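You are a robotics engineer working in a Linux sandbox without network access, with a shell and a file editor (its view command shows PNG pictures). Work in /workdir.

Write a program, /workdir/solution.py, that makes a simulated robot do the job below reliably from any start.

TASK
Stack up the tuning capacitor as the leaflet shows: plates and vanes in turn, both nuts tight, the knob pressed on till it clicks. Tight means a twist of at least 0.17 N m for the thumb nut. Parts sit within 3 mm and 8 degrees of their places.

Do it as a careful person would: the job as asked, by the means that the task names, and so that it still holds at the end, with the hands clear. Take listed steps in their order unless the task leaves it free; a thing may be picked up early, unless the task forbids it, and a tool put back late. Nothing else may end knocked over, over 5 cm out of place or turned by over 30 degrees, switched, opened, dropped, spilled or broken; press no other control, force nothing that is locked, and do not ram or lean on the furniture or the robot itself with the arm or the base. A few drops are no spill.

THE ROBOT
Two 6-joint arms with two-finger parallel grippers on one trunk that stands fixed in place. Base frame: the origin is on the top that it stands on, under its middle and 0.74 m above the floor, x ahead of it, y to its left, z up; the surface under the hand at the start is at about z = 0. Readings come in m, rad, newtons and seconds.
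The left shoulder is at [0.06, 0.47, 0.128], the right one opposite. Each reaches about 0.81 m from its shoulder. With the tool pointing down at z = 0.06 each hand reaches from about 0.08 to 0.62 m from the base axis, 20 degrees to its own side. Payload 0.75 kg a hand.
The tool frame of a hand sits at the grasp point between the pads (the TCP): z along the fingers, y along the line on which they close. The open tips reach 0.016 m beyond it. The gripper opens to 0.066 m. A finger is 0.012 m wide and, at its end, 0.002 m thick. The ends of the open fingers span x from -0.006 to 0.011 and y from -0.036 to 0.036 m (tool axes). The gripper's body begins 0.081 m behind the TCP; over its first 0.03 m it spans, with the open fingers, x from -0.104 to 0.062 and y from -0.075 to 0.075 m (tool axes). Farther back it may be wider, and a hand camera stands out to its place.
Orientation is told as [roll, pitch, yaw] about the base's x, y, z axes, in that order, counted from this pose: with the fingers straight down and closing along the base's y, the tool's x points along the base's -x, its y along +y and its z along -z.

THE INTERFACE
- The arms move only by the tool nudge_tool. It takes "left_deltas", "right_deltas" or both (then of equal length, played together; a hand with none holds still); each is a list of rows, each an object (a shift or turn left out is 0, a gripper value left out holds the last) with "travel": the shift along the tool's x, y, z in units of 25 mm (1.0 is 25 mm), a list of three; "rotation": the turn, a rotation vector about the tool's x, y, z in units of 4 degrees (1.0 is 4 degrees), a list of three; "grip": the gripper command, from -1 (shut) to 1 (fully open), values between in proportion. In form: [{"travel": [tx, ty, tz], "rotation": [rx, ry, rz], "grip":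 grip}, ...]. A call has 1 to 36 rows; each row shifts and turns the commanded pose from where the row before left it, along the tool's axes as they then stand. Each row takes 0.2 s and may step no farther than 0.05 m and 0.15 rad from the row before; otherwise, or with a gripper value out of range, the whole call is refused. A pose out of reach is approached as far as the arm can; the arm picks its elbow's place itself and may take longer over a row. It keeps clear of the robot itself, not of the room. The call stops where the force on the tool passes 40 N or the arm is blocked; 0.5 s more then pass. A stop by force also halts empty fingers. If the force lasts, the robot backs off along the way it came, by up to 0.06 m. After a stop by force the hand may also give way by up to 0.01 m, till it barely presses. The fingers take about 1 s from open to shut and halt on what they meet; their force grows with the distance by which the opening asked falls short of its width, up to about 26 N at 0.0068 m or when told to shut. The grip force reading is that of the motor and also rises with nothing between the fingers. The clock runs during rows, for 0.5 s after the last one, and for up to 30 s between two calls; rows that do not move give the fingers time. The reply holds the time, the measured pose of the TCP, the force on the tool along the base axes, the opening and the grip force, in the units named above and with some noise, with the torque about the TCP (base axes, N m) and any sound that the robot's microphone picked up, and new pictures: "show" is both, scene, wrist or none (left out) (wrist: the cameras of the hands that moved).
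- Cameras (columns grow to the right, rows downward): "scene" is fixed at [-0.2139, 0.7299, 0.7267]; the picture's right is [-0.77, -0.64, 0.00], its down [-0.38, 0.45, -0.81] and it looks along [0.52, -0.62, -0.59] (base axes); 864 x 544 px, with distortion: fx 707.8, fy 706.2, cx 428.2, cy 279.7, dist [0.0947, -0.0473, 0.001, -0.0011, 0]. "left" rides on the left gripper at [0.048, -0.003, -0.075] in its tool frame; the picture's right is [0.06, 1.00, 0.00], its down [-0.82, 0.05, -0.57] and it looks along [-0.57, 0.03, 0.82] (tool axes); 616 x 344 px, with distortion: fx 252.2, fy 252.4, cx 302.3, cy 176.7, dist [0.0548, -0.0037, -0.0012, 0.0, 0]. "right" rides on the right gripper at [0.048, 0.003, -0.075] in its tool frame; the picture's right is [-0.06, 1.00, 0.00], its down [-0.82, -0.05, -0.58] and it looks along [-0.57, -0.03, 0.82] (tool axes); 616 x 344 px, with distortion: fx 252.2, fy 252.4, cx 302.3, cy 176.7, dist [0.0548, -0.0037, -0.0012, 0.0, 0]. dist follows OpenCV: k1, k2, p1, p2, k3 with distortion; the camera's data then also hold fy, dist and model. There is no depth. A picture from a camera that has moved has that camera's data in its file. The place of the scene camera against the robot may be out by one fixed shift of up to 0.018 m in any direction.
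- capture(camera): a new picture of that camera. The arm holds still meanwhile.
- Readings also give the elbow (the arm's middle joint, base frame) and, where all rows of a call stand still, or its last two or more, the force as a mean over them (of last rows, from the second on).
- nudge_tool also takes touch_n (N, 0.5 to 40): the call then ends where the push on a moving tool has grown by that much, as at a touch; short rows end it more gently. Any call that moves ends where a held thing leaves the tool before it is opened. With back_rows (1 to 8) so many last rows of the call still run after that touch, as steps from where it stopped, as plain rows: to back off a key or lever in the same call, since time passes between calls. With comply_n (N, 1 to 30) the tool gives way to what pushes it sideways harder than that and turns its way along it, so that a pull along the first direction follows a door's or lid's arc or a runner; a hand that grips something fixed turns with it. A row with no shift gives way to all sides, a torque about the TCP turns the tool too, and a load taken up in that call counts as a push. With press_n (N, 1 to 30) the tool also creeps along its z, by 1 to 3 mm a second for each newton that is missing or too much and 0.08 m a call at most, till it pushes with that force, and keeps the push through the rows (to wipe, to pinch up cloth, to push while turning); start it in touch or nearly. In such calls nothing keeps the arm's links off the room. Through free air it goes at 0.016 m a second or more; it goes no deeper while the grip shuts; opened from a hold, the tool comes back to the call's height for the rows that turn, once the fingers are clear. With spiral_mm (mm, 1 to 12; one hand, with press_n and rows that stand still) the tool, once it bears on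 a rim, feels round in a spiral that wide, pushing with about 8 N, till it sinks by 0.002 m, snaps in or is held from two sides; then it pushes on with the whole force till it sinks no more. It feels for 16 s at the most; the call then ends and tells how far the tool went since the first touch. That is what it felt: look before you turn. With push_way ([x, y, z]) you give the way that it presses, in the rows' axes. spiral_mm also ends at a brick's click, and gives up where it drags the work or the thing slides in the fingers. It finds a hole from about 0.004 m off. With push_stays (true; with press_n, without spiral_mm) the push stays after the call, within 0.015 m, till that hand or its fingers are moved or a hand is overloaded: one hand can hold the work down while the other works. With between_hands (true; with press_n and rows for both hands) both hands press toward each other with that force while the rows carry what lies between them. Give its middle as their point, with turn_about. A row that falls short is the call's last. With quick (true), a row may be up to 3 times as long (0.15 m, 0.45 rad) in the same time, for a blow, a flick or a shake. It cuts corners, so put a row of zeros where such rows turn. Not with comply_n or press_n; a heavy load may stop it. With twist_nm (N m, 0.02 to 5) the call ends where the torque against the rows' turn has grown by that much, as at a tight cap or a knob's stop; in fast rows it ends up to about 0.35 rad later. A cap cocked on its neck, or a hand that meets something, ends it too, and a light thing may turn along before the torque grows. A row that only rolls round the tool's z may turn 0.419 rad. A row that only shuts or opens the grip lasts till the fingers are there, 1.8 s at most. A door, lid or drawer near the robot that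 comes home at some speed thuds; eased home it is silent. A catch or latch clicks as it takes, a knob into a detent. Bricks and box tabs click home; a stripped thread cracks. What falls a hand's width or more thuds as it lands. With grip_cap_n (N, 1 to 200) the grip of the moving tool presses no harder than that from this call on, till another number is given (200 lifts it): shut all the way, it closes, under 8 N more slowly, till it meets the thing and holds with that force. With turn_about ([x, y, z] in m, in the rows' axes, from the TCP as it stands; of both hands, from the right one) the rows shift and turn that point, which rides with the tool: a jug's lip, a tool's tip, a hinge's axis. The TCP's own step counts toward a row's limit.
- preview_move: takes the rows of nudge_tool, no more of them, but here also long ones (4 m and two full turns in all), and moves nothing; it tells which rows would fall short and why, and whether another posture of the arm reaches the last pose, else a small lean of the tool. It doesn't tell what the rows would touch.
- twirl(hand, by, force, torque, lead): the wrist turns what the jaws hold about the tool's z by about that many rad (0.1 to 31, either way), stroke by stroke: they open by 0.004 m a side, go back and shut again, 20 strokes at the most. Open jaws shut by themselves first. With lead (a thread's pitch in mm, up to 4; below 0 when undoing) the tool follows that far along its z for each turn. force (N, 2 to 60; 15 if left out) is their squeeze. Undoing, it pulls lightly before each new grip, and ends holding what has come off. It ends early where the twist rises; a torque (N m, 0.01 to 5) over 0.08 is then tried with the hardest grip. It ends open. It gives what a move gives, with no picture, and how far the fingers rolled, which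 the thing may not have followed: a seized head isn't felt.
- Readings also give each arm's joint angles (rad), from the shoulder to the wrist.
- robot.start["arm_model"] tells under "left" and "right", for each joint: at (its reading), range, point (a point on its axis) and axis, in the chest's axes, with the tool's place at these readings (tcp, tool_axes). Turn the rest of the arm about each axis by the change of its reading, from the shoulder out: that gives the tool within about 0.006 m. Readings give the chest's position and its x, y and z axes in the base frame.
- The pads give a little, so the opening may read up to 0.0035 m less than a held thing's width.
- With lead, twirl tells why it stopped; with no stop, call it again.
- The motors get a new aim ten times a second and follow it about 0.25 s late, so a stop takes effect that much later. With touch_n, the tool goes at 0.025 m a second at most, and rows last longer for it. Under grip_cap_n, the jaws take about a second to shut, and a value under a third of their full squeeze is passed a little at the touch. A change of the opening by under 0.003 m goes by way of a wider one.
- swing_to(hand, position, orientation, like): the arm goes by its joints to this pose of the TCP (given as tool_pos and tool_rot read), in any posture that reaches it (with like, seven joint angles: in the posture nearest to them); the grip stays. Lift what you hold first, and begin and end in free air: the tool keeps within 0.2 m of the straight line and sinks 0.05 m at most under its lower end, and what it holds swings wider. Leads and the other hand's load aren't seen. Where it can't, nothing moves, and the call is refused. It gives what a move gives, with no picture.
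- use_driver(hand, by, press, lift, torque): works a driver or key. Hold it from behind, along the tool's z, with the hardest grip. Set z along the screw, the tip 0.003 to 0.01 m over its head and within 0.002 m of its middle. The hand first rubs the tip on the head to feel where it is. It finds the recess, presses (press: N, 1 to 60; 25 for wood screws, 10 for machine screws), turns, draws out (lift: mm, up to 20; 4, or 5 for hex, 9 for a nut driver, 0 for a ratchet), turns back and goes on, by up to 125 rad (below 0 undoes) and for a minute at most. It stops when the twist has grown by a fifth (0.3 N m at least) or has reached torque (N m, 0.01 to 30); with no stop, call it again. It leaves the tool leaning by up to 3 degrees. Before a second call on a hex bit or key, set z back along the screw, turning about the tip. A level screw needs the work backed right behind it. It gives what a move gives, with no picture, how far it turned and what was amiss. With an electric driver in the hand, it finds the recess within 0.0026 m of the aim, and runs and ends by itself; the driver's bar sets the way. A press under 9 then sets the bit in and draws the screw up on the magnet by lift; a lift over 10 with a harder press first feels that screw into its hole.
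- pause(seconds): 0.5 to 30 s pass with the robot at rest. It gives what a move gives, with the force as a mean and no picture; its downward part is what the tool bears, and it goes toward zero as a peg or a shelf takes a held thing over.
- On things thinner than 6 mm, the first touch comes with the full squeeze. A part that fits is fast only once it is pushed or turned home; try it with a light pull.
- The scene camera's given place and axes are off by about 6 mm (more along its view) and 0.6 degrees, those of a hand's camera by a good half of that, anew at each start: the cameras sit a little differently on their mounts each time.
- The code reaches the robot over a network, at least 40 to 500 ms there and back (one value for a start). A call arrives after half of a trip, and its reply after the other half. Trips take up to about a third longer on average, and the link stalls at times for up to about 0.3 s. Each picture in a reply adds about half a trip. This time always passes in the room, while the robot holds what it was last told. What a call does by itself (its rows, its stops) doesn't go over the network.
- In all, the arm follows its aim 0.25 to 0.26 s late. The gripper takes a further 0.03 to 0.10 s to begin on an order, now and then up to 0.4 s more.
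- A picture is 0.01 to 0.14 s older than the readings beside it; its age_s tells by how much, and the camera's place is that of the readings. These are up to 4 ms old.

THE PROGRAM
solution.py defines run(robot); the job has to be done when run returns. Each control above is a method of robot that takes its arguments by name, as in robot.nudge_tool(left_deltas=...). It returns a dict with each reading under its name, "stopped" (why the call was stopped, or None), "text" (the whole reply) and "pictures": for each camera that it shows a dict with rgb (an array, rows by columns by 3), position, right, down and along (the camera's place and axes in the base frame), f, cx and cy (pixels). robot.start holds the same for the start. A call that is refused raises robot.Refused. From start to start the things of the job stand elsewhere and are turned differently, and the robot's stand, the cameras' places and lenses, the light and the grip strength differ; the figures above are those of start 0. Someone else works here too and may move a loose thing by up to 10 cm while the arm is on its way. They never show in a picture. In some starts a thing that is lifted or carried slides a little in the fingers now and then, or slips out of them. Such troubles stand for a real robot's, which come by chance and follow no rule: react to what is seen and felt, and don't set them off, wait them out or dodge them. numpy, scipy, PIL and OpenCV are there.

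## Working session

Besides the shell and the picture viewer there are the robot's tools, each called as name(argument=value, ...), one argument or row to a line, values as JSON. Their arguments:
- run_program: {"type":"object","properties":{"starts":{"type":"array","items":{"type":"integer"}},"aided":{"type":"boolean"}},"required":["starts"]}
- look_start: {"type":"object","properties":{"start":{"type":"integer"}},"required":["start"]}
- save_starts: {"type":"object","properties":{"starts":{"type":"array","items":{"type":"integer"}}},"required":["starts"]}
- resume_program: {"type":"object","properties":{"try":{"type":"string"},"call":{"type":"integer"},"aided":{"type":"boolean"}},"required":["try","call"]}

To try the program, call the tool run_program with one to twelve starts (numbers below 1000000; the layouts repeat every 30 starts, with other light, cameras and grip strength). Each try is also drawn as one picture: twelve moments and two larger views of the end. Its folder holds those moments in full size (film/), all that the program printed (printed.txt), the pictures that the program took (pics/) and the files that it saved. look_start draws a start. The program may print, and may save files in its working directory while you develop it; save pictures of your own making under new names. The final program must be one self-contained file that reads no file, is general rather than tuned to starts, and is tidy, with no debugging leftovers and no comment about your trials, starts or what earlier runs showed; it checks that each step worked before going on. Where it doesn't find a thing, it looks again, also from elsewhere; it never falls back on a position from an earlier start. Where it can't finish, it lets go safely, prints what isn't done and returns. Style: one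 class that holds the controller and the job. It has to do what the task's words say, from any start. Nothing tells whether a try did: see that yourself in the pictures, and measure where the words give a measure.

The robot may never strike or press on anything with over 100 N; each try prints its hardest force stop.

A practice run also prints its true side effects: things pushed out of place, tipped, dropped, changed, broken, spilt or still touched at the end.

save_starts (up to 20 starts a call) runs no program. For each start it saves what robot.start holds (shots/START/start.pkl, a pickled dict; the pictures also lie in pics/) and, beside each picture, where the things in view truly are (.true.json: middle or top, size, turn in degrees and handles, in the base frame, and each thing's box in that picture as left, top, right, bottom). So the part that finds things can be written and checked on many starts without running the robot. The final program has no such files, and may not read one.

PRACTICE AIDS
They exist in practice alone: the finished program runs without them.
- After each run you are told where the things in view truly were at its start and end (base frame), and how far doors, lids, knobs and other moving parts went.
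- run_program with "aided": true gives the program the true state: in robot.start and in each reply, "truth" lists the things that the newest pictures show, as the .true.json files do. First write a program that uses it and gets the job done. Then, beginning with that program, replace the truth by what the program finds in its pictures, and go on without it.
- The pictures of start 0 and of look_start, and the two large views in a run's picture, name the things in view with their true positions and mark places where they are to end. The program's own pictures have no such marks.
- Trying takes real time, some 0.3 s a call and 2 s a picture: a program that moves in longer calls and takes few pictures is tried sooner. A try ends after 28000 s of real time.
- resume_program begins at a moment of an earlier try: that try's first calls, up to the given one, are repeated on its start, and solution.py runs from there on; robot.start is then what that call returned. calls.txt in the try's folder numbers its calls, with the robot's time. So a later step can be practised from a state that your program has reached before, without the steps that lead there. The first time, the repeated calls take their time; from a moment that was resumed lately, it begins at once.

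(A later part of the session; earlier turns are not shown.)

run_program(
  starts=[1,2,7,11,28,14,3,24],
  aided=true,
)

```text
start 1: the program ran to its end; ended at 121 s after 758 calls; force stops 0; side effects: none; picture: runs/024_start1/film.png
truly, at the start (base frame, m): capacitor base middle [0.311, 0.092, 0.051], turned 89.0 degrees; notched plate middle [0.125, 0.07, 0.006], turned 92.0 degrees; notched plate middle [0.202, 0.371, 0.02], turned 62.0 degrees; notched plate middle [0.148, -0.071, 0.006], turned -105.0 degrees; notched plate middle [0.319, 0.446, 0.019], turned 128.0 degrees; ceramic end plate middle [0.459, 0.475, 0.004], turned 168.0 degrees; brass vane middle [0.2, -0.259, 0.015], turned -100.0 degrees; brass vane middle [0.452, -0.323, 0.015], turned 159.0 degrees; brass vane middle [0.418, 0.021, 0.006], turned -179.0 degrees; brass vane middle [0.227, -0.041, 0.006], turned 1.0 degrees; red collar middle [0.416, -0.054, 0.005], turned 93.0 degrees; thumb nut middle [0.294, -0.031, 0.007], turned -57.0 degrees; thumb nut middle [0.115, -0.36, 0.007], turned 115.0 degrees; fluted black knob middle [0.325, -0.159, 0.019], turned -142.0 degrees; vane board middle [0.318, -0.234, 0.005], turned -88.0 degrees; yellow test lead middle [0.319, 0.52, 0.003]
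truly, at the end (base frame, m): capacitor base middle [0.311, 0.092, 0.051], turned 89.0 degrees; notched plate middle [0.125, 0.07, 0.006], turned 92.0 degrees; notched plate middle [0.202, 0.371, 0.02], turned 62.0 degrees; notched plate middle [0.148, -0.071, 0.006], turned -105.0 degrees; notched plate middle [0.319, 0.446, 0.019], turned 128.0 degrees; ceramic end plate middle [0.459, 0.475, 0.004], turned 168.0 degrees; brass vane middle [0.2, -0.259, 0.015], turned -100.0 degrees; brass vane middle [0.452, -0.323, 0.015], turned 159.0 degrees; brass vane middle [0.418, 0.021, 0.006], turned -179.0 degrees; brass vane middle [0.227, -0.041, 0.006], turned 1.0 degrees; red collar middle [0.416, -0.054, 0.005], turned 93.0 degrees; thumb nut middle [0.294, -0.031, 0.007], turned -57.0 degrees; thumb nut middle [0.115, -0.36, 0.007], turned 115.0 degrees; fluted black knob middle [0.325, -0.159, 0.019], turned -142.0 degrees; yellow test lead middle [0.319, 0.52, 0.003]; plate board middle [0.309, 0.333, 0.008], turned -93.0 degrees

start 2: the program ran to its end; ended at 66 s after 924 calls; force stops 0; side effects: none; picture: runs/024_start2/film.png
truly, at the start (base frame, m): capacitor base middle [0.378, 0.002, 0.051], turned -164.0 degrees; notched plate middle [0.337, 0.329, 0.02], turned -88.0 degrees; notched plate middle [0.167, 0.362, 0.006], turned -93.0 degrees; notched plate middle [0.279, 0.121, 0.006], turned 1.0 degrees; notched plate middle [0.43, 0.383, 0.019], turned 134.0 degrees; ceramic end plate middle [0.296, 0.216, 0.02], turned 12.0 degrees; brass vane middle [0.373, -0.148, 0.015], turned -1.0 degrees; brass vane middle [0.32, -0.386, 0.016], turned 97.0 degrees; brass vane middle [0.195, -0.042, 0.006], turned 77.0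 degrees; brass vane middle [0.405, -0.377, 0.015], turned -4.0 degrees; red collar middle [0.347, -0.231, 0.014], turned 176.0 degrees; thumb nut middle [0.509, -0.258, 0.008], turned -61.0 degrees; thumb nut middle [0.149, 0.116, 0.007], turned -134.0 degrees; fluted black knob middle [0.154, -0.306, 0.01], turned -81.0 degrees; vane board middle [0.36, -0.267, 0.005], turned -90.0 degrees; plate board middle [0.343, 0.289, 0.008], turned -86.0 degrees
truly, at the end (base frame, m): capacitor base middle [0.378, 0.002, 0.051], turned -164.0 degrees; notched plate middle [0.337, 0.329, 0.02], turned -88.0 degrees; notched plate middle [0.167, 0.362, 0.006], turned -93.0 degrees; notched plate middle [0.279, 0.121, 0.006], turned 1.0 degrees; notched plate middle [0.43, 0.383, 0.019], turned 134.0 degrees; ceramic end plate middle [0.296, 0.216, 0.02], turned 12.0 degrees; brass vane middle [0.373, -0.148, 0.015], turned -1.0 degrees; brass vane middle [0.32, -0.386, 0.016], turned 97.0 degrees; brass vane middle [0.195, -0.042, 0.006], turned 77.0 degrees; brass vane middle [0.405, -0.377, 0.015], turned -4.0 degrees; red collar middle [0.347, -0.231, 0.014], turned 176.0 degrees; thumb nut middle [0.509, -0.258, 0.008], turned -61.0 degrees; thumb nut middle [0.149, 0.116, 0.007], turned -134.0 degrees; fluted black knob middle [0.154, -0.306, 0.01], turned -81.0 degrees; vane board middle [0.36, -0.267, 0.005], turned -90.0 degrees; yellow test lead middle [0.37, 0.47, 0.003]

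start 7: the program ran to its end; ended at 268 s after 72 calls; force stops 0; side effects: none; picture: runs/024_start7/film.png
truly, at the start (base frame, m): capacitor base middle [0.344, -0.108, 0.051], turned 3.0 degrees; notched plate middle [0.223, 0.314, 0.015], turned -50.0 degrees; notched plate middle [0.194, 0.192, 0.014], turned -180.0 degrees; notched plate middle [0.173, 0.005, 0.006], turned -56.0 degrees; notched plate middle [0.527, 0.235, 0.013], turned -111.0 degrees; ceramic end plate middle [0.364, 0.091, 0.02], turned -18.0 degrees; brass vane middle [0.156, -0.284, 0.006], turned 113.0 degrees; brass vane middle [0.471, -0.043, 0.006], turned 0.0 degrees; brass vane middle [0.574, -0.377, 0.006], turned -104.0 degrees; brass vane middle [0.346, -0.349, 0.015], turned -61.0 degrees; red collar middle [0.18, -0.101, 0.005], turned -14.0 degrees; thumb nut middle [0.371, -0.608, 0.007], turned 40.0 degrees; thumb nut middle [0.441, -0.229, 0.008], turned 129.0 degrees; fluted black knob middle [0.376, -0.233, 0.017], turned -9.0 degrees; red test lead middle [0.369, 0.48, 0.003]; yellow test lead middle [0.369, 0.371, 0.005]
truly, at the end (base frame, m): capacitor base middle [0.344, -0.108, 0.051], turned 3.0 degrees; notched plate middle [0.223, 0.314, 0.015], turned -50.0 degrees; notched plate middle [0.194, 0.192, 0.014], turned -180.0 degrees; notched plate middle [0.173, 0.005, 0.006], turned -56.0 degrees; notched plate middle [0.527, 0.235, 0.013], turned -111.0 degrees; ceramic end plate middle [0.364, 0.091, 0.02], turned -18.0 degrees; brass vane middle [0.156, -0.284, 0.006], turned 113.0 degrees; brass vane middle [0.471, -0.043, 0.006], turned 0.0 degrees; brass vane middle [0.574, -0.377, 0.006], turned -104.0 degrees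; brass vane middle [0.346, -0.349, 0.015], turned -61.0 degrees; red collar middle [0.18, -0.101, 0.005], turned -14.0 degrees; thumb nut middle [0.312, -0.614, 0.007], turned 45.0 degrees; thumb nut middle [0.441, -0.229, 0.008], turned 129.0 degrees; fluted black knob middle [0.376, -0.233, 0.017], turned -9.0 degrees; blue plug middle [0.386, -0.63, 0.007], turned -84.0 degrees; blue plug middle [0.381, -0.575, 0.007], turned -84.0 degrees

start 11: the program ran to its end; ended at 192 s after 35 calls; force stops 0; side effects: none; picture: runs/024_start11/film.png
truly, at the start (base frame, m): capacitor base middle [0.349, -0.072, 0.051], turned -97.0 degrees; notched plate middle [0.414, 0.229, 0.015], turned 87.0 degrees; notched plate middle [0.408, 0.095, 0.009], turned 178.0 degrees; notched plate middle [0.307, 0.134, 0.017], turned 86.0 degrees; notched plate middle [0.44, 0.382, 0.007], turned -175.0 degrees; ceramic end plate middle [0.33, 0.411, 0.01], turned 89.0 degrees; brass vane middle [0.48, -0.104, 0.006], turned 90.0 degrees; brass vane middle [0.476, -0.297, 0.015], turned -14.0 degrees; brass vane middle [0.518, -0.413, 0.012], turned 11.0 degrees; brass vane middle [0.175, -0.078, 0.006], turned 70.0 degrees; red collar middle [0.179, -0.257, 0.005], turned -48.0 degrees; thumb nut middle [0.284, -0.302, 0.016], turned -87.0 degrees; thumb nut middle [0.219, -0.353, 0.012], turned 88.0 degrees; fluted black knob middle [0.278, -0.428, 0.019], turned 30.0 degrees; plate board middle [0.355, 0.234, 0.008], turned -90.0 degrees; vane board middle [0.374, -0.311, 0.005], turned -92.0 degrees
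truly, at the end (base frame, m): capacitor base middle [0.349, -0.072, 0.051], turned -97.0 degrees; notched plate middle [0.414, 0.229, 0.015], turned 87.0 degrees; notched plate middle [0.408, 0.095, 0.009], turned 178.0 degrees; notched plate middle [0.307, 0.134, 0.017], turned 86.0 degrees; notched plate middle [0.44, 0.382, 0.007], turned -175.0 degrees; ceramic end plate middle [0.33, 0.411, 0.01], turned 89.0 degrees; brass vane middle [0.48, -0.104, 0.006], turned 90.0 degrees; brass vane middle [0.476, -0.297, 0.015], turned -14.0 degrees; brass vane middle [0.518, -0.413, 0.012], turned 11.0 degrees; brass vane middle [0.175, -0.078, 0.006], turned 70.0 degrees; red collar middle [0.179, -0.257, 0.005], turned -48.0 degrees; thumb nut middle [0.284, -0.302, 0.016], turned -87.0 degrees; thumb nut middle [0.219, -0.353, 0.012], turned 88.0 degrees; fluted black knob middle [0.278, -0.428, 0.019], turned 30.0 degrees; blue plug middle [0.246, -0.482, 0.007], turned -90.0 degrees; vane board middle [0.374, -0.311, 0.005], turned -92.0 degrees

start 28: the program ran to its end; ended at 294 s after 74 calls; force stops 0; side effects: none; picture: runs/024_start28/film.png
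truly, at the start (base frame, m): capacitor base middle [0.335, -0.047, 0.051], turned -10.0 degrees; notched plate middle [0.242, 0.375, 0.016], turned 103.0 degrees; notched plate middle [0.226, 0.19, 0.018], turned -155.0 degrees; notched plate middle [0.121, 0.127, 0.006], turned -95.0 degrees; notched plate middle [0.467, 0.31, 0.01], turned 94.0 degrees; ceramic end plate middle [0.394, 0.144, 0.019], turned 115.0 degrees; brass vane middle [0.192, -0.105, 0.006], turned 171.0 degrees; brass vane middle [0.445, -0.432, 0.015], turned -75.0 degrees; brass vane middle [0.255, -0.351, 0.015], turned -136.0 degrees; brass vane middle [0.529, -0.337, 0.006], turned 56.0 degrees; red collar middle [0.367, -0.181, 0.009], turned 0.0 degrees; thumb nut middle [0.187, -0.181, 0.008], turned -144.0 degrees; thumb nut middle [0.332, -0.346, 0.016], turned -155.0 degrees; fluted black knob middle [0.126, -0.258, 0.01], turned -146.0 degrees; vane board middle [0.32, -0.31, 0.005], turned -90.0 degrees; plate board middle [0.317, 0.232, 0.008], turned -89.0 degrees
truly, at the end (base frame, m): capacitor base middle [0.335, -0.047, 0.051], turned -10.0 degrees; notched plate middle [0.242, 0.375, 0.016], turned 103.0 degrees; notched plate middle [0.226, 0.19, 0.018], turned -155.0 degrees; notched plate middle [0.121, 0.127, 0.006], turned -95.0 degrees; notched plate middle [0.467, 0.31, 0.01], turned 94.0 degrees; ceramic end plate middle [0.394, 0.144, 0.019], turned 115.0 degrees; brass vane middle [0.192, -0.105, 0.006], turned 171.0 degrees; brass vane middle [0.255, -0.351, 0.015], turned -136.0 degrees; brass vane middle [0.529, -0.337, 0.006], turned 56.0 degrees; red collar middle [0.44, -0.157, 0.005], turned 98.0 degrees; thumb nut middle [0.187, -0.18, 0.008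], turned -144.0 degrees; thumb nut middle [0.332, -0.346, 0.016], turned -155.0 degrees; fluted black knob middle [0.126, -0.258, 0.01], turned -146.0 degrees; leaflet middle [0.583, -0.04, 0.133], turned -93.0 degrees; vane board middle [0.32, -0.31, 0.005], turned -90.0 degrees; yellow test lead middle [0.313, 0.432, 0.003]

start 14: the program ran to its end; ended at 243 s after 68 calls; force stops 0; side effects: none; picture: runs/024_start14/film.png
truly, at the start (base frame, m): capacitor base middle [0.359, -0.009, 0.051], turned -90.0 degrees; notched plate middle [0.214, 0.389, 0.013], turned -94.0 degrees; notched plate middle [0.189, -0.025, 0.006], turned 149.0 degrees; notched plate middle [0.326, 0.439, 0.01], turned -153.0 degrees; notched plate middle [0.426, 0.221, 0.021], turned -144.0 degrees; ceramic end plate middle [0.181, 0.183, 0.012], turned -33.0 degrees; brass vane middle [0.336, -0.33, 0.015], turned -81.0 degrees; brass vane middle [0.491, -0.315, 0.015], turned 52.0 degrees; brass vane middle [0.335, -0.22, 0.015], turned 109.0 degrees; brass vane middle [0.157, -0.262, 0.006], turned -14.0 degrees; red collar middle [0.275, -0.419, 0.005], turned -33.0 degrees; thumb nut middle [0.32, -0.145, 0.016], turned -19.0 degrees; thumb nut middle [0.471, -0.049, 0.007], turned -37.0 degrees; fluted black knob middle [0.495, -0.126, 0.015], turned 29.0 degrees; plate board middle [0.37, 0.268, 0.008], turned -93.0 degrees; vane board middle [0.37, -0.26, 0.005], turned -90.0 degrees
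truly, at the end (base frame, m): capacitor base middle [0.359, -0.009, 0.051], turned -90.0 degrees; notched plate middle [0.214, 0.389, 0.013], turned -94.0 degrees; notched plate middle [0.189, -0.025, 0.006], turned 149.0 degrees; notched plate middle [0.326, 0.439, 0.01], turned -153.0 degrees; notched plate middle [0.426, 0.221, 0.021], turned -144.0 degrees; ceramic end plate middle [0.181, 0.183, 0.012], turned -33.0 degrees; brass vane middle [0.336, -0.33, 0.015], turned -81.0 degrees; brass vane middle [0.491, -0.315, 0.015], turned 52.0 degrees; brass vane middle [0.335, -0.22, 0.015], turned 109.0 degrees; brass vane middle [0.157, -0.262, 0.006], turned -14.0 degrees; red collar middle [0.312, -0.419, 0.005], turned -32.0 degrees; thumb nut middle [0.32, -0.145, 0.016], turned -19.0 degrees; thumb nut middle [0.471, -0.049, 0.007], turned -37.0 degrees; fluted black knob middle [0.495, -0.126, 0.015], turned 29.0 degrees; blue plug middle [0.282, -0.449, 0.007], turned -115.0 degrees; blue plug middle [0.259, -0.499, 0.007], turned -115.0 degrees

start 3: the program ran to its end; ended at 185 s after 33 calls; force stops 0; side effects: none; picture: runs/024_start3/film.png
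truly, at the start (base frame, m): capacitor base middle [0.288, 0.038, 0.051], turned -7.0 degrees; notched plate middle [0.181, 0.169, 0.009], turned -165.0 degrees; notched plate middle [0.137, 0.285, 0.006], turned 102.0 degrees; notched plate middle [0.388, 0.222, 0.021], turned -31.0 degrees; notched plate middle [0.459, 0.388, 0.017], turned -170.0 degrees; ceramic end plate middle [0.431, 0.007, 0.004], turned -86.0 degrees; brass vane middle [0.412, -0.149, 0.015], turned -90.0 degrees; brass vane middle [0.412, -0.293, 0.015], turned 93.0 degrees; brass vane middle [0.293, -0.094, 0.015], turned 87.0 degrees; brass vane middle [0.295, -0.305, 0.015], turned -31.0 degrees; red collar middle [0.147, 0.006, 0.005], turned 27.0 degrees; thumb nut middle [0.201, -0.338, 0.011], turned 53.0 degrees; thumb nut middle [0.114, -0.15, 0.007], turned 15.0 degrees; fluted black knob middle [0.232, -0.192, 0.019], turned 84.0 degrees; vane board middle [0.32, -0.21, 0.005], turned -90.0 degrees; leaflet middle [0.591, 0.029, 0.133], turned -89.0 degrees
truly, at the end (base frame, m): capacitor base middle [0.288, 0.038, 0.051], turned -7.0 degrees; notched plate middle [0.181, 0.169, 0.009], turned -165.0 degrees; notched plate middle [0.137, 0.285, 0.006], turned 102.0 degrees; notched plate middle [0.388, 0.222, 0.021], turned -31.0 degrees; notched plate middle [0.459, 0.388, 0.017], turned -170.0 degrees; ceramic end plate middle [0.431, 0.007, 0.004], turned -86.0 degrees; brass vane middle [0.412, -0.149, 0.015], turned -90.0 degrees; brass vane middle [0.412, -0.293, 0.015], turned 93.0 degrees; brass vane middle [0.293, -0.094, 0.015], turned 87.0 degrees; brass vane middle [0.295, -0.305, 0.015], turned -31.0 degrees; red collar middle [0.147, 0.006, 0.005],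 turned 27.0 degrees; thumb nut middle [0.201, -0.338, 0.011], turned 53.0 degrees; thumb nut middle [0.114, -0.15, 0.007], turned 15.0 degrees; fluted black knob middle [0.232, -0.192, 0.019], turned 84.0 degrees; blue plug middle [0.196, -0.383, 0.007], turned -90.0 degrees; blue plug middle [0.196, -0.437, 0.007], turned -90.0 degrees

start 24: the program ran to its end; ended at 214 s after 46 calls; force stops 0; side effects: none; picture: runs/024_start24/film.png
truly, at the start (base frame, m): capacitor base middle [0.36, 0.082, 0.051], turned 38.0 degrees; notched plate middle [0.26, 0.415, 0.02], turned 11.0 degrees; notched plate middle [0.246, 0.265, 0.022], turned 27.0 degrees; notched plate middle [0.155, 0.139, 0.006], turned -81.0 degrees; notched plate middle [0.423, 0.427, 0.02], turned -5.0 degrees; ceramic end plate middle [0.392, 0.247, 0.02], turned 2.0 degrees; brass vane middle [0.109, -0.246, 0.006], turned -65.0 degrees; brass vane middle [0.45, -0.229, 0.015], turned -52.0 degrees; brass vane middle [0.281, -0.119, 0.015], turned -8.0 degrees; brass vane middle [0.31, -0.259, 0.015], turned -90.0 degrees; red collar middle [0.431, -0.337, 0.01], turned 3.0 degrees; thumb nut middle [0.326, -0.202, 0.016], turned -9.0 degrees; thumb nut middle [0.243, -0.35, 0.007], turned -58.0 degrees; fluted black knob middle [0.176, 0.014, 0.01], turned -57.0 degrees; leaflet middle [0.586, 0.111, 0.133], turned -88.0 degrees; vane board middle [0.32, -0.21, 0.005], turned -90.0 degrees
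truly, at the end (base frame, m): capacitor base middle [0.36, 0.082, 0.051], turned 38.0 degrees; notched plate middle [0.26, 0.415, 0.02], turned 11.0 degrees; notched plate middle [0.246, 0.265, 0.022], turned 27.0 degrees; notched plate middle [0.155, 0.139, 0.006], turned -81.0 degrees; notched plate middle [0.423, 0.427, 0.02], turned -5.0 degrees; ceramic end plate middle [0.392, 0.247, 0.02], turned 2.0 degrees; brass vane middle [0.109, -0.246, 0.006], turned -65.0 degrees; brass vane middle [0.45, -0.229, 0.015], turned -52.0 degrees; brass vane middle [0.281, -0.119, 0.015], turned -8.0 degrees; brass vane middle [0.31, -0.259, 0.015], turned -90.0 degrees; red collar middle [0.429, -0.367, 0.005], turned 34.0 degrees; thumb nut middle [0.326, -0.202, 0.016], turned -9.0 degrees; thumb nut middle [0.243, -0.35, 0.007], turned -58.0 degrees; fluted black knob middle [0.176, 0.014, 0.01], turned -57.0 degrees; blue test lead middle [0.319, -0.41, 0.003]; vane board middle [0.32, -0.21, 0.005], turned -90.0 degrees
```

```bash
cd /workdir; awk '/Mem/{printf "%s ",$3}' tmp/mem.log; echo; pkill -f "sleep 30"; for s in 7 11 28 14 3 24; do echo "== $s"; grep "found \(thumb\|collar\|knob\)" runs/024_start$s/trace.txt | head -3| cut -c1-120; sed -n '/ODD/,$p' runs/024_start$s/trace.txt | grep -v settle | cut -c1-130; done; tail -qn2 runs/024_start[12]/trace.txt
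```

```text
365 344 344 588 872 991 1192 1315 1317 1381 1600 1900 1693 1439 1267 854 780 650 504 489 351 348 347 338 301 303 262 262 
== 7
29 133s found knob 16 ((0.83 [0.3785 -0.2385 0.0098]))
29 133s found thumb nut 44 ((0.86 [0.4443 -0.2318 0.0044]) (0.70 [0.3737 -0.6133 0.0020]))
29 133s found collar 19 ((0.90 [0.1851 -0.1040 0.0093]))
29 133s ODD thumb nut [0.3710 -0.6080 0.0085] 180
34 186s grasp right 14 0.0000 0.29 0.17
35 188s locate thumb nut (0.76 70 [0.3709 -0.6080 0.0044] 1.36)
35 188s grasp right 13 0.0400 0.33 1.36
36 191s locate thumb nut (0.80 69 [0.3711 -0.6074 0.0028] 0.19)
36 191s grasp right 13 0.0200 0.27 0.67
38 194s locate thumb nut (0.80 75 [0.3717 -0.6081 0.0066] 0.49)
41 201s at grasp [0.1445 0.1089 0.1333] [-0.3 -1.0 -0.0 0.3 -0.2 4.1] (0.0000 -0.70 5.40)
42 203s shut 0.0237 0.0248
43 206s load (0.65 54 [-0.5 1.1 -3.0 3.1 1.3 -0.0])
43 206s picked right 0.51
43 206s put down thumb nut [0.3154 -0.6160 0.0233]
48 219s NOW [0.3127 -0.6153 0.0000] (((0.31 -0.62 0.0070) 180) ((0.44 -0.23 0.0080) 21))
48 219s grasp right 7 0.0000 0.0300 0.0000
49 221s locate thumb nut (0.82 70 [0.3144 -0.6178 0.0040] 0.90)
49 221s grasp right 7 0.0200 0.0600 0.90
51 224s locate thumb nut (0.68 76 [0.3147 -0.6180 0.0046] 0.63)
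51 224s locate thumb nut (0.70 76 [0.3145 -0.6179 0.0049] 1.08)
53 230s at grasp [-0.0325 -0.0104 -0.0126] [1.4 0.1 0.2 2.1 3.6 -1.1] (-2.10 0.30 10.70)
54 231s shut 0.0237 0.0248
55 234s load (0.64 53 [1.4 -0.6 -1.4 -6.7 -14.2 -0.1])
55 234s picked right 0.84
55 234s put down thumb nut [0.3139 -0.6146 0.0217]
60 244s NOW [0.3140 -0.6144 0.0000] (((0.31 -0.61 0.0070) 180) ((0.44 -0.23 0.0080) 21))
60 244s grasp right 7 0.0000 0.0300 0.0000
61 246s locate thumb nut (0.81 72 [0.3147 -0.6150 0.0037] 1.68)
61 246s grasp right 7 0.0400 0.0700 1.68
63 249s locate thumb nut (0.71 75 [0.3136 -0.6137 0.0074] 0.49)
65 254s at grasp [0.0027 0.3967 -0.1083] [1.3 1.0 0.2 -0.6 3.0 0.9] (-0.70 -0.10 10.20)
66 256s shut 0.0238 0.0248
67 259s load (0.70 54 [2.3 -0.9 -2.6 -6.4 -13.9 -0.1])
67 259s picked right 0.30
67 259s put down thumb nut [0.3131 -0.6142 0.0229]
72 268s NOW [0.3135 -0.6152 0.0000] (((0.31 -0.61 0.0070) 180) ((0.44 -0.23 0.0080) 21))
72 268s real time 450.53 cpu 59.36 pictures 35
== 11
29 134s found knob 23 ((0.72 [0.2728 -0.4346 0.0109]))
29 134s found thumb nut 44 ((0.83 [0.2806 -0.3040 0.0139]) (0.62 [0.2159 -0.3532 0.0116]))
29 134s found collar 17 ((0.88 [0.1766 -0.2560 0.0029]))
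29 134s ODD thumb nut [0.2190 -0.3530 0.0135] 90
34 189s grasp right 4 3.14 3.45 0.60
35 192s locate thumb nut (0.54 43 [0.2254 -0.3481 0.0182] 86.32)
35 192s LOST thumb nut [0.2239 -0.3538 0.0116]
35 192s picked None 89.85
35 192s real time 316.23 cpu 52.92 pictures 23
== 28
29 135s found knob 27 ((0.88 [0.1180 -0.2589 0.0048]))
29 135s found thumb nut 42 ((0.60 [0.1967 0.3411 0.0129]) (0.59 [0.3263 -0.3525 0.0148]))
29 135s found collar 21 ((0.84 [0.3646 -0.1876 0.0068]))
29 135s ODD collar [0.3670 -0.1810 0.0092] 90
34 191s grasp right 0 3.23 3.57 10.01
35 194s locate collar (0.81 68 [0.3646 -0.1860 0.0151] 88.22)
35 194s grasp right 0 3.10 3.40 0.97
37 197s locate collar (0.92 66 [0.3644 -0.1868 0.0135] 92.53)
39 202s at grasp [-0.7 -0.5 -2.6] [0.1 -1.2 -1.1 5.5 1.5 7.5] (0.0000 -0.80 12.00)
40 203s shut 0.0097 0.0177
42 208s picked None 91.36
43 213s NOW [0.3640 -0.1813 0.0126] (((0.37 -0.18 0.0090) 90))
43 213s grasp right 4 3.81 4.78 37.40
44 218s locate collar (0.66 75 [0.3624 -0.1877 0.0105] 94.73)
44 218s locate collar (0.64 78 [0.3624 -0.1876 0.0101] 94.37)
44 218s grasp right 4 4.14 4.39 26.27
46 222s locate collar (0.88 66 [0.3627 -0.1880 0.0117] 93.55)
51 235s at grasp [-0.0091 -0.1993 0.1538] [0.1 0.5 -0.4 -3.3 3.2 -4.8] (-0.50 -1.50 4.40)
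52 236s shut 0.0171 0.0177
53 239s load (0.97 46 [0.3 3.0 0.5 3.9 -0.4 -7.6])
53 239s picked right 92.61
53 239s put down collar [0.4324 -0.1702 0.0184]
58 256s NOW [0.4361 -0.1669 0.0000] (((0.44 -0.16 0.0050) 180))
58 256s grasp right 8 0.0000 0.53 0.0000
59 260s locate collar (0.84 63 [0.4350 -0.1625 0.0050] 17.86)
59 260s grasp right 15 0.98 1.34 1.31
61 264s locate collar (0.79 79 [0.4373 -0.1634 0.0076] 0.16)
67 279s at grasp [1.2 -0.6 1.0] [-0.4 0.3 0.1 4.4 0.8 2.6] (1.10 0.60 1.40)
68 280s shut 0.0169 0.0177
69 283s load (0.78 51 [2.4 -0.8 0.5 -90.4 -258.6 -6.0])
69 283s picked right 5.08
69 283s put down collar [0.4336 -0.1643 0.0188]
74 294s NOW [0.4370 -0.1640 0.0000] (((0.44 -0.16 0.0050) 180))
74 294s real time 477.54 cpu 71.56 pictures 33
== 14
28 131s found knob 28 ((0.86 [0.5019 -0.1309 0.0083]))
28 131s found thumb nut 44 ((0.76 [0.3251 -0.1443 0.0083]) (0.67 [0.4726 -0.0506 0.0083]))
28 131s found collar 19 ((0.96 [0.2771 -0.4196 0.0025]))
28 131s ODD collar [0.2750 -0.4190 0.0053] 180
29 166s grasp right 9 0.0200 0.25 0.65
30 168s locate collar (0.83 71 [0.2783 -0.4196 0.0092] 0.84)
30 168s grasp right 10 0.0200 0.14 0.84
31 170s locate collar (0.87 72 [0.2788 -0.4196 0.0075] 0.40)
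31 170s grasp right 11 0.0200 0.17 0.60
32 172s locate collar (0.80 71 [0.2788 -0.4189 0.0059] 0.22)
32 172s grasp right 11 0.0100 0.14 0.51
34 175s locate collar (0.84 79 [0.2783 -0.4200 0.0085] 0.61)
36 180s at grasp [-0.1121 -0.0934 0.1954] [1.0 1.1 0.7 -4.7 4.6 -0.3] (0.60 0.10 2.10)
37 182s shut 0.0170 0.0177
38 185s load (0.85 53 [0.9 1.9 0.8 28.2 -12.9 -0.9])
38 185s picked right 0.41
38 185s put down collar [0.3144 -0.4214 0.0181]
43 195s NOW [0.3143 -0.4216 0.0000] (((0.31 -0.42 0.0050) 180))
43 195s grasp right 9 0.0000 0.0500 0.0000
44 197s locate collar (0.89 72 [0.3146 -0.4221 0.0084] 0.48)
44 197s grasp right 9 0.0100 0.0600 0.48
46 200s locate collar (0.88 79 [0.3144 -0.4222 0.0081] 0.47)
48 205s at grasp [-0.0258 -0.0277 -0.4543] [0.8 0.4 1.8 1.5 5.3 0.9] (0.40 -0.50 1.80)
49 206s shut 0.0169 0.0177
50 209s load (0.86 52 [1.7 0.6 0.9 9.7 -25.6 -0.8])
50 209s picked right 0.46
50 209s put down collar [0.3138 -0.4204 0.0180]
55 218s NOW [0.3149 -0.4206 0.0000] (((0.31 -0.42 0.0050) 180))
55 218s grasp right 9 0.0000 0.0500 0.0000
56 220s locate collar (0.88 72 [0.3152 -0.4207 0.0087] 0.44)
56 220s grasp right 9 0.0100 0.0500 0.44
58 223s locate collar (0.89 80 [0.3147 -0.4205 0.0077] 0.33)
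61 230s at grasp [-0.1 0.2 -1.1] [-0.4 0.4 1.1 -0.3 -0.0 4.3] (0.30 -0.50 1.70)
62 231s shut 0.0165 0.0177
63 234s load (0.86 49 [-0.2 -0.2 0.1 3.1 -7.7 -0.2])
63 234s picked right 0.17
63 234s put down collar [0.3153 -0.4197 0.0187]
68 243s NOW [0.3158 -0.4193 0.0000] (((0.31 -0.42 0.0050) 180))
68 243s real time 407.55 cpu 54.29 pictures 33
== 3
28 134s found knob 29 ((0.75 [0.2301 -0.1908 0.0123]))
28 134s found thumb nut 44 ((0.82 [0.1156 -0.1495 0.0074]) (0.60 [0.5024 0.2228 0.0033]))
28 134s found collar 16 ((0.96 [0.1512 0.0051 0.0063]))
28 134s ODD thumb nut [0.2010 -0.3380 0.0125] 44
33 185s NOT FOUND
33 185s real time 314.72 cpu 53.79 pictures 22
== 24
28 134s found knob 23 ((0.84 [0.1730 0.0194 0.0039]))
28 134s found thumb nut 41 ((0.78 [0.2481 -0.3463 0.0081]) (0.74 [0.3276 -0.1983 0.0143]))
28 134s found collar 15 ((0.73 [0.4353 -0.3305 0.0076]))
28 134s ODD collar [0.4310 -0.3370 0.0103] 42
33 185s grasp right 13 0.32 0.64 12.08
34 189s locate collar (0.78 72 [0.4354 -0.3288 0.0103] 44.79)
34 189s grasp right 8 1.37 1.64 22.40
35 193s locate collar (0.82 80 [0.4367 -0.3294 0.0105] 45.90)
35 193s grasp right 8 1.38 1.41 22.67
37 196s locate collar (0.83 80 [0.4361 -0.3300 0.0109] 45.13)
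39 200s at grasp [-0.0185 0.0284 -0.4476] [0.3 -0.1 -0.1 -1.6 5.8 -2.6] (0.80 0.0000 1.50)
40 202s shut 0.0171 0.0177
41 204s load (0.67 52 [0.6 -1.9 -0.1 -267.8 13.5 3.9])
41 204s picked right 45.27
41 204s put down collar [0.4333 -0.3588 0.0190]
46 214s NOW [0.4353 -0.3613 0.0000] (((0.43 -0.37 0.0050) 0))
46 214s real time 356.70 cpu 57.93 pictures 27
8 114s n 750 330.85
8 114s real time 330.86 cpu 4.06 pictures 0
10 65s n 914 330.26
10 65s real time 330.27 cpu 4.81 pictures 0
```

```bash
cd /workdir; ls; wc -l src/*.py exp/*.py; cat b.sh
```

```text
__pycache__
b.sh
dev.py
exp
kin.py
mont.py
old
pics
pm.py
runs
shots
solution.py
src
start0
sub.py
tmp
tr.sh
   107 src/a_geom.py
   176 src/b_shape.py
   153 src/c_view.py
    92 src/d_arm.py
   175 src/e_parts.py
    95 src/f_calib.py
    51 src/g_map.py
    95 src/h_find.py
   209 src/m_motion.py
   179 src/n_see.py
   232 src/o_hand.py
   205 src/p_mount.py
   159 src/q_base.py
    56 src/r_parts.py
   130 src/s_job.py
    41 exp/a.py
    76 exp/core.py
    54 exp/dbg.py
    29 exp/e10.py
    13 exp/e11.py
    40 exp/e2.py
    36 exp/e3.py
    15 exp/e4.py
    11 exp/e5.py
    32 exp/e6.py
    37 exp/e7.py
    36 exp/e8.py
    49 exp/e9.py
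    14 exp/fit1.py
    25 exp/fit2.py
    26 exp/fit3.py
    45 exp/fit4.py
     8 exp/fit5.py
    27 exp/fit6.py
    46 exp/fit7.py
    11 exp/full.py
    18 exp/reg.py
    19 exp/top.py
   139 exp/vis0.py
  2961 total
#!/bin/bash
cd /workdir; cat src/*.py exp/dbg.py exp/$1.py > solution.py; python3 -m py_compile solution.py
```

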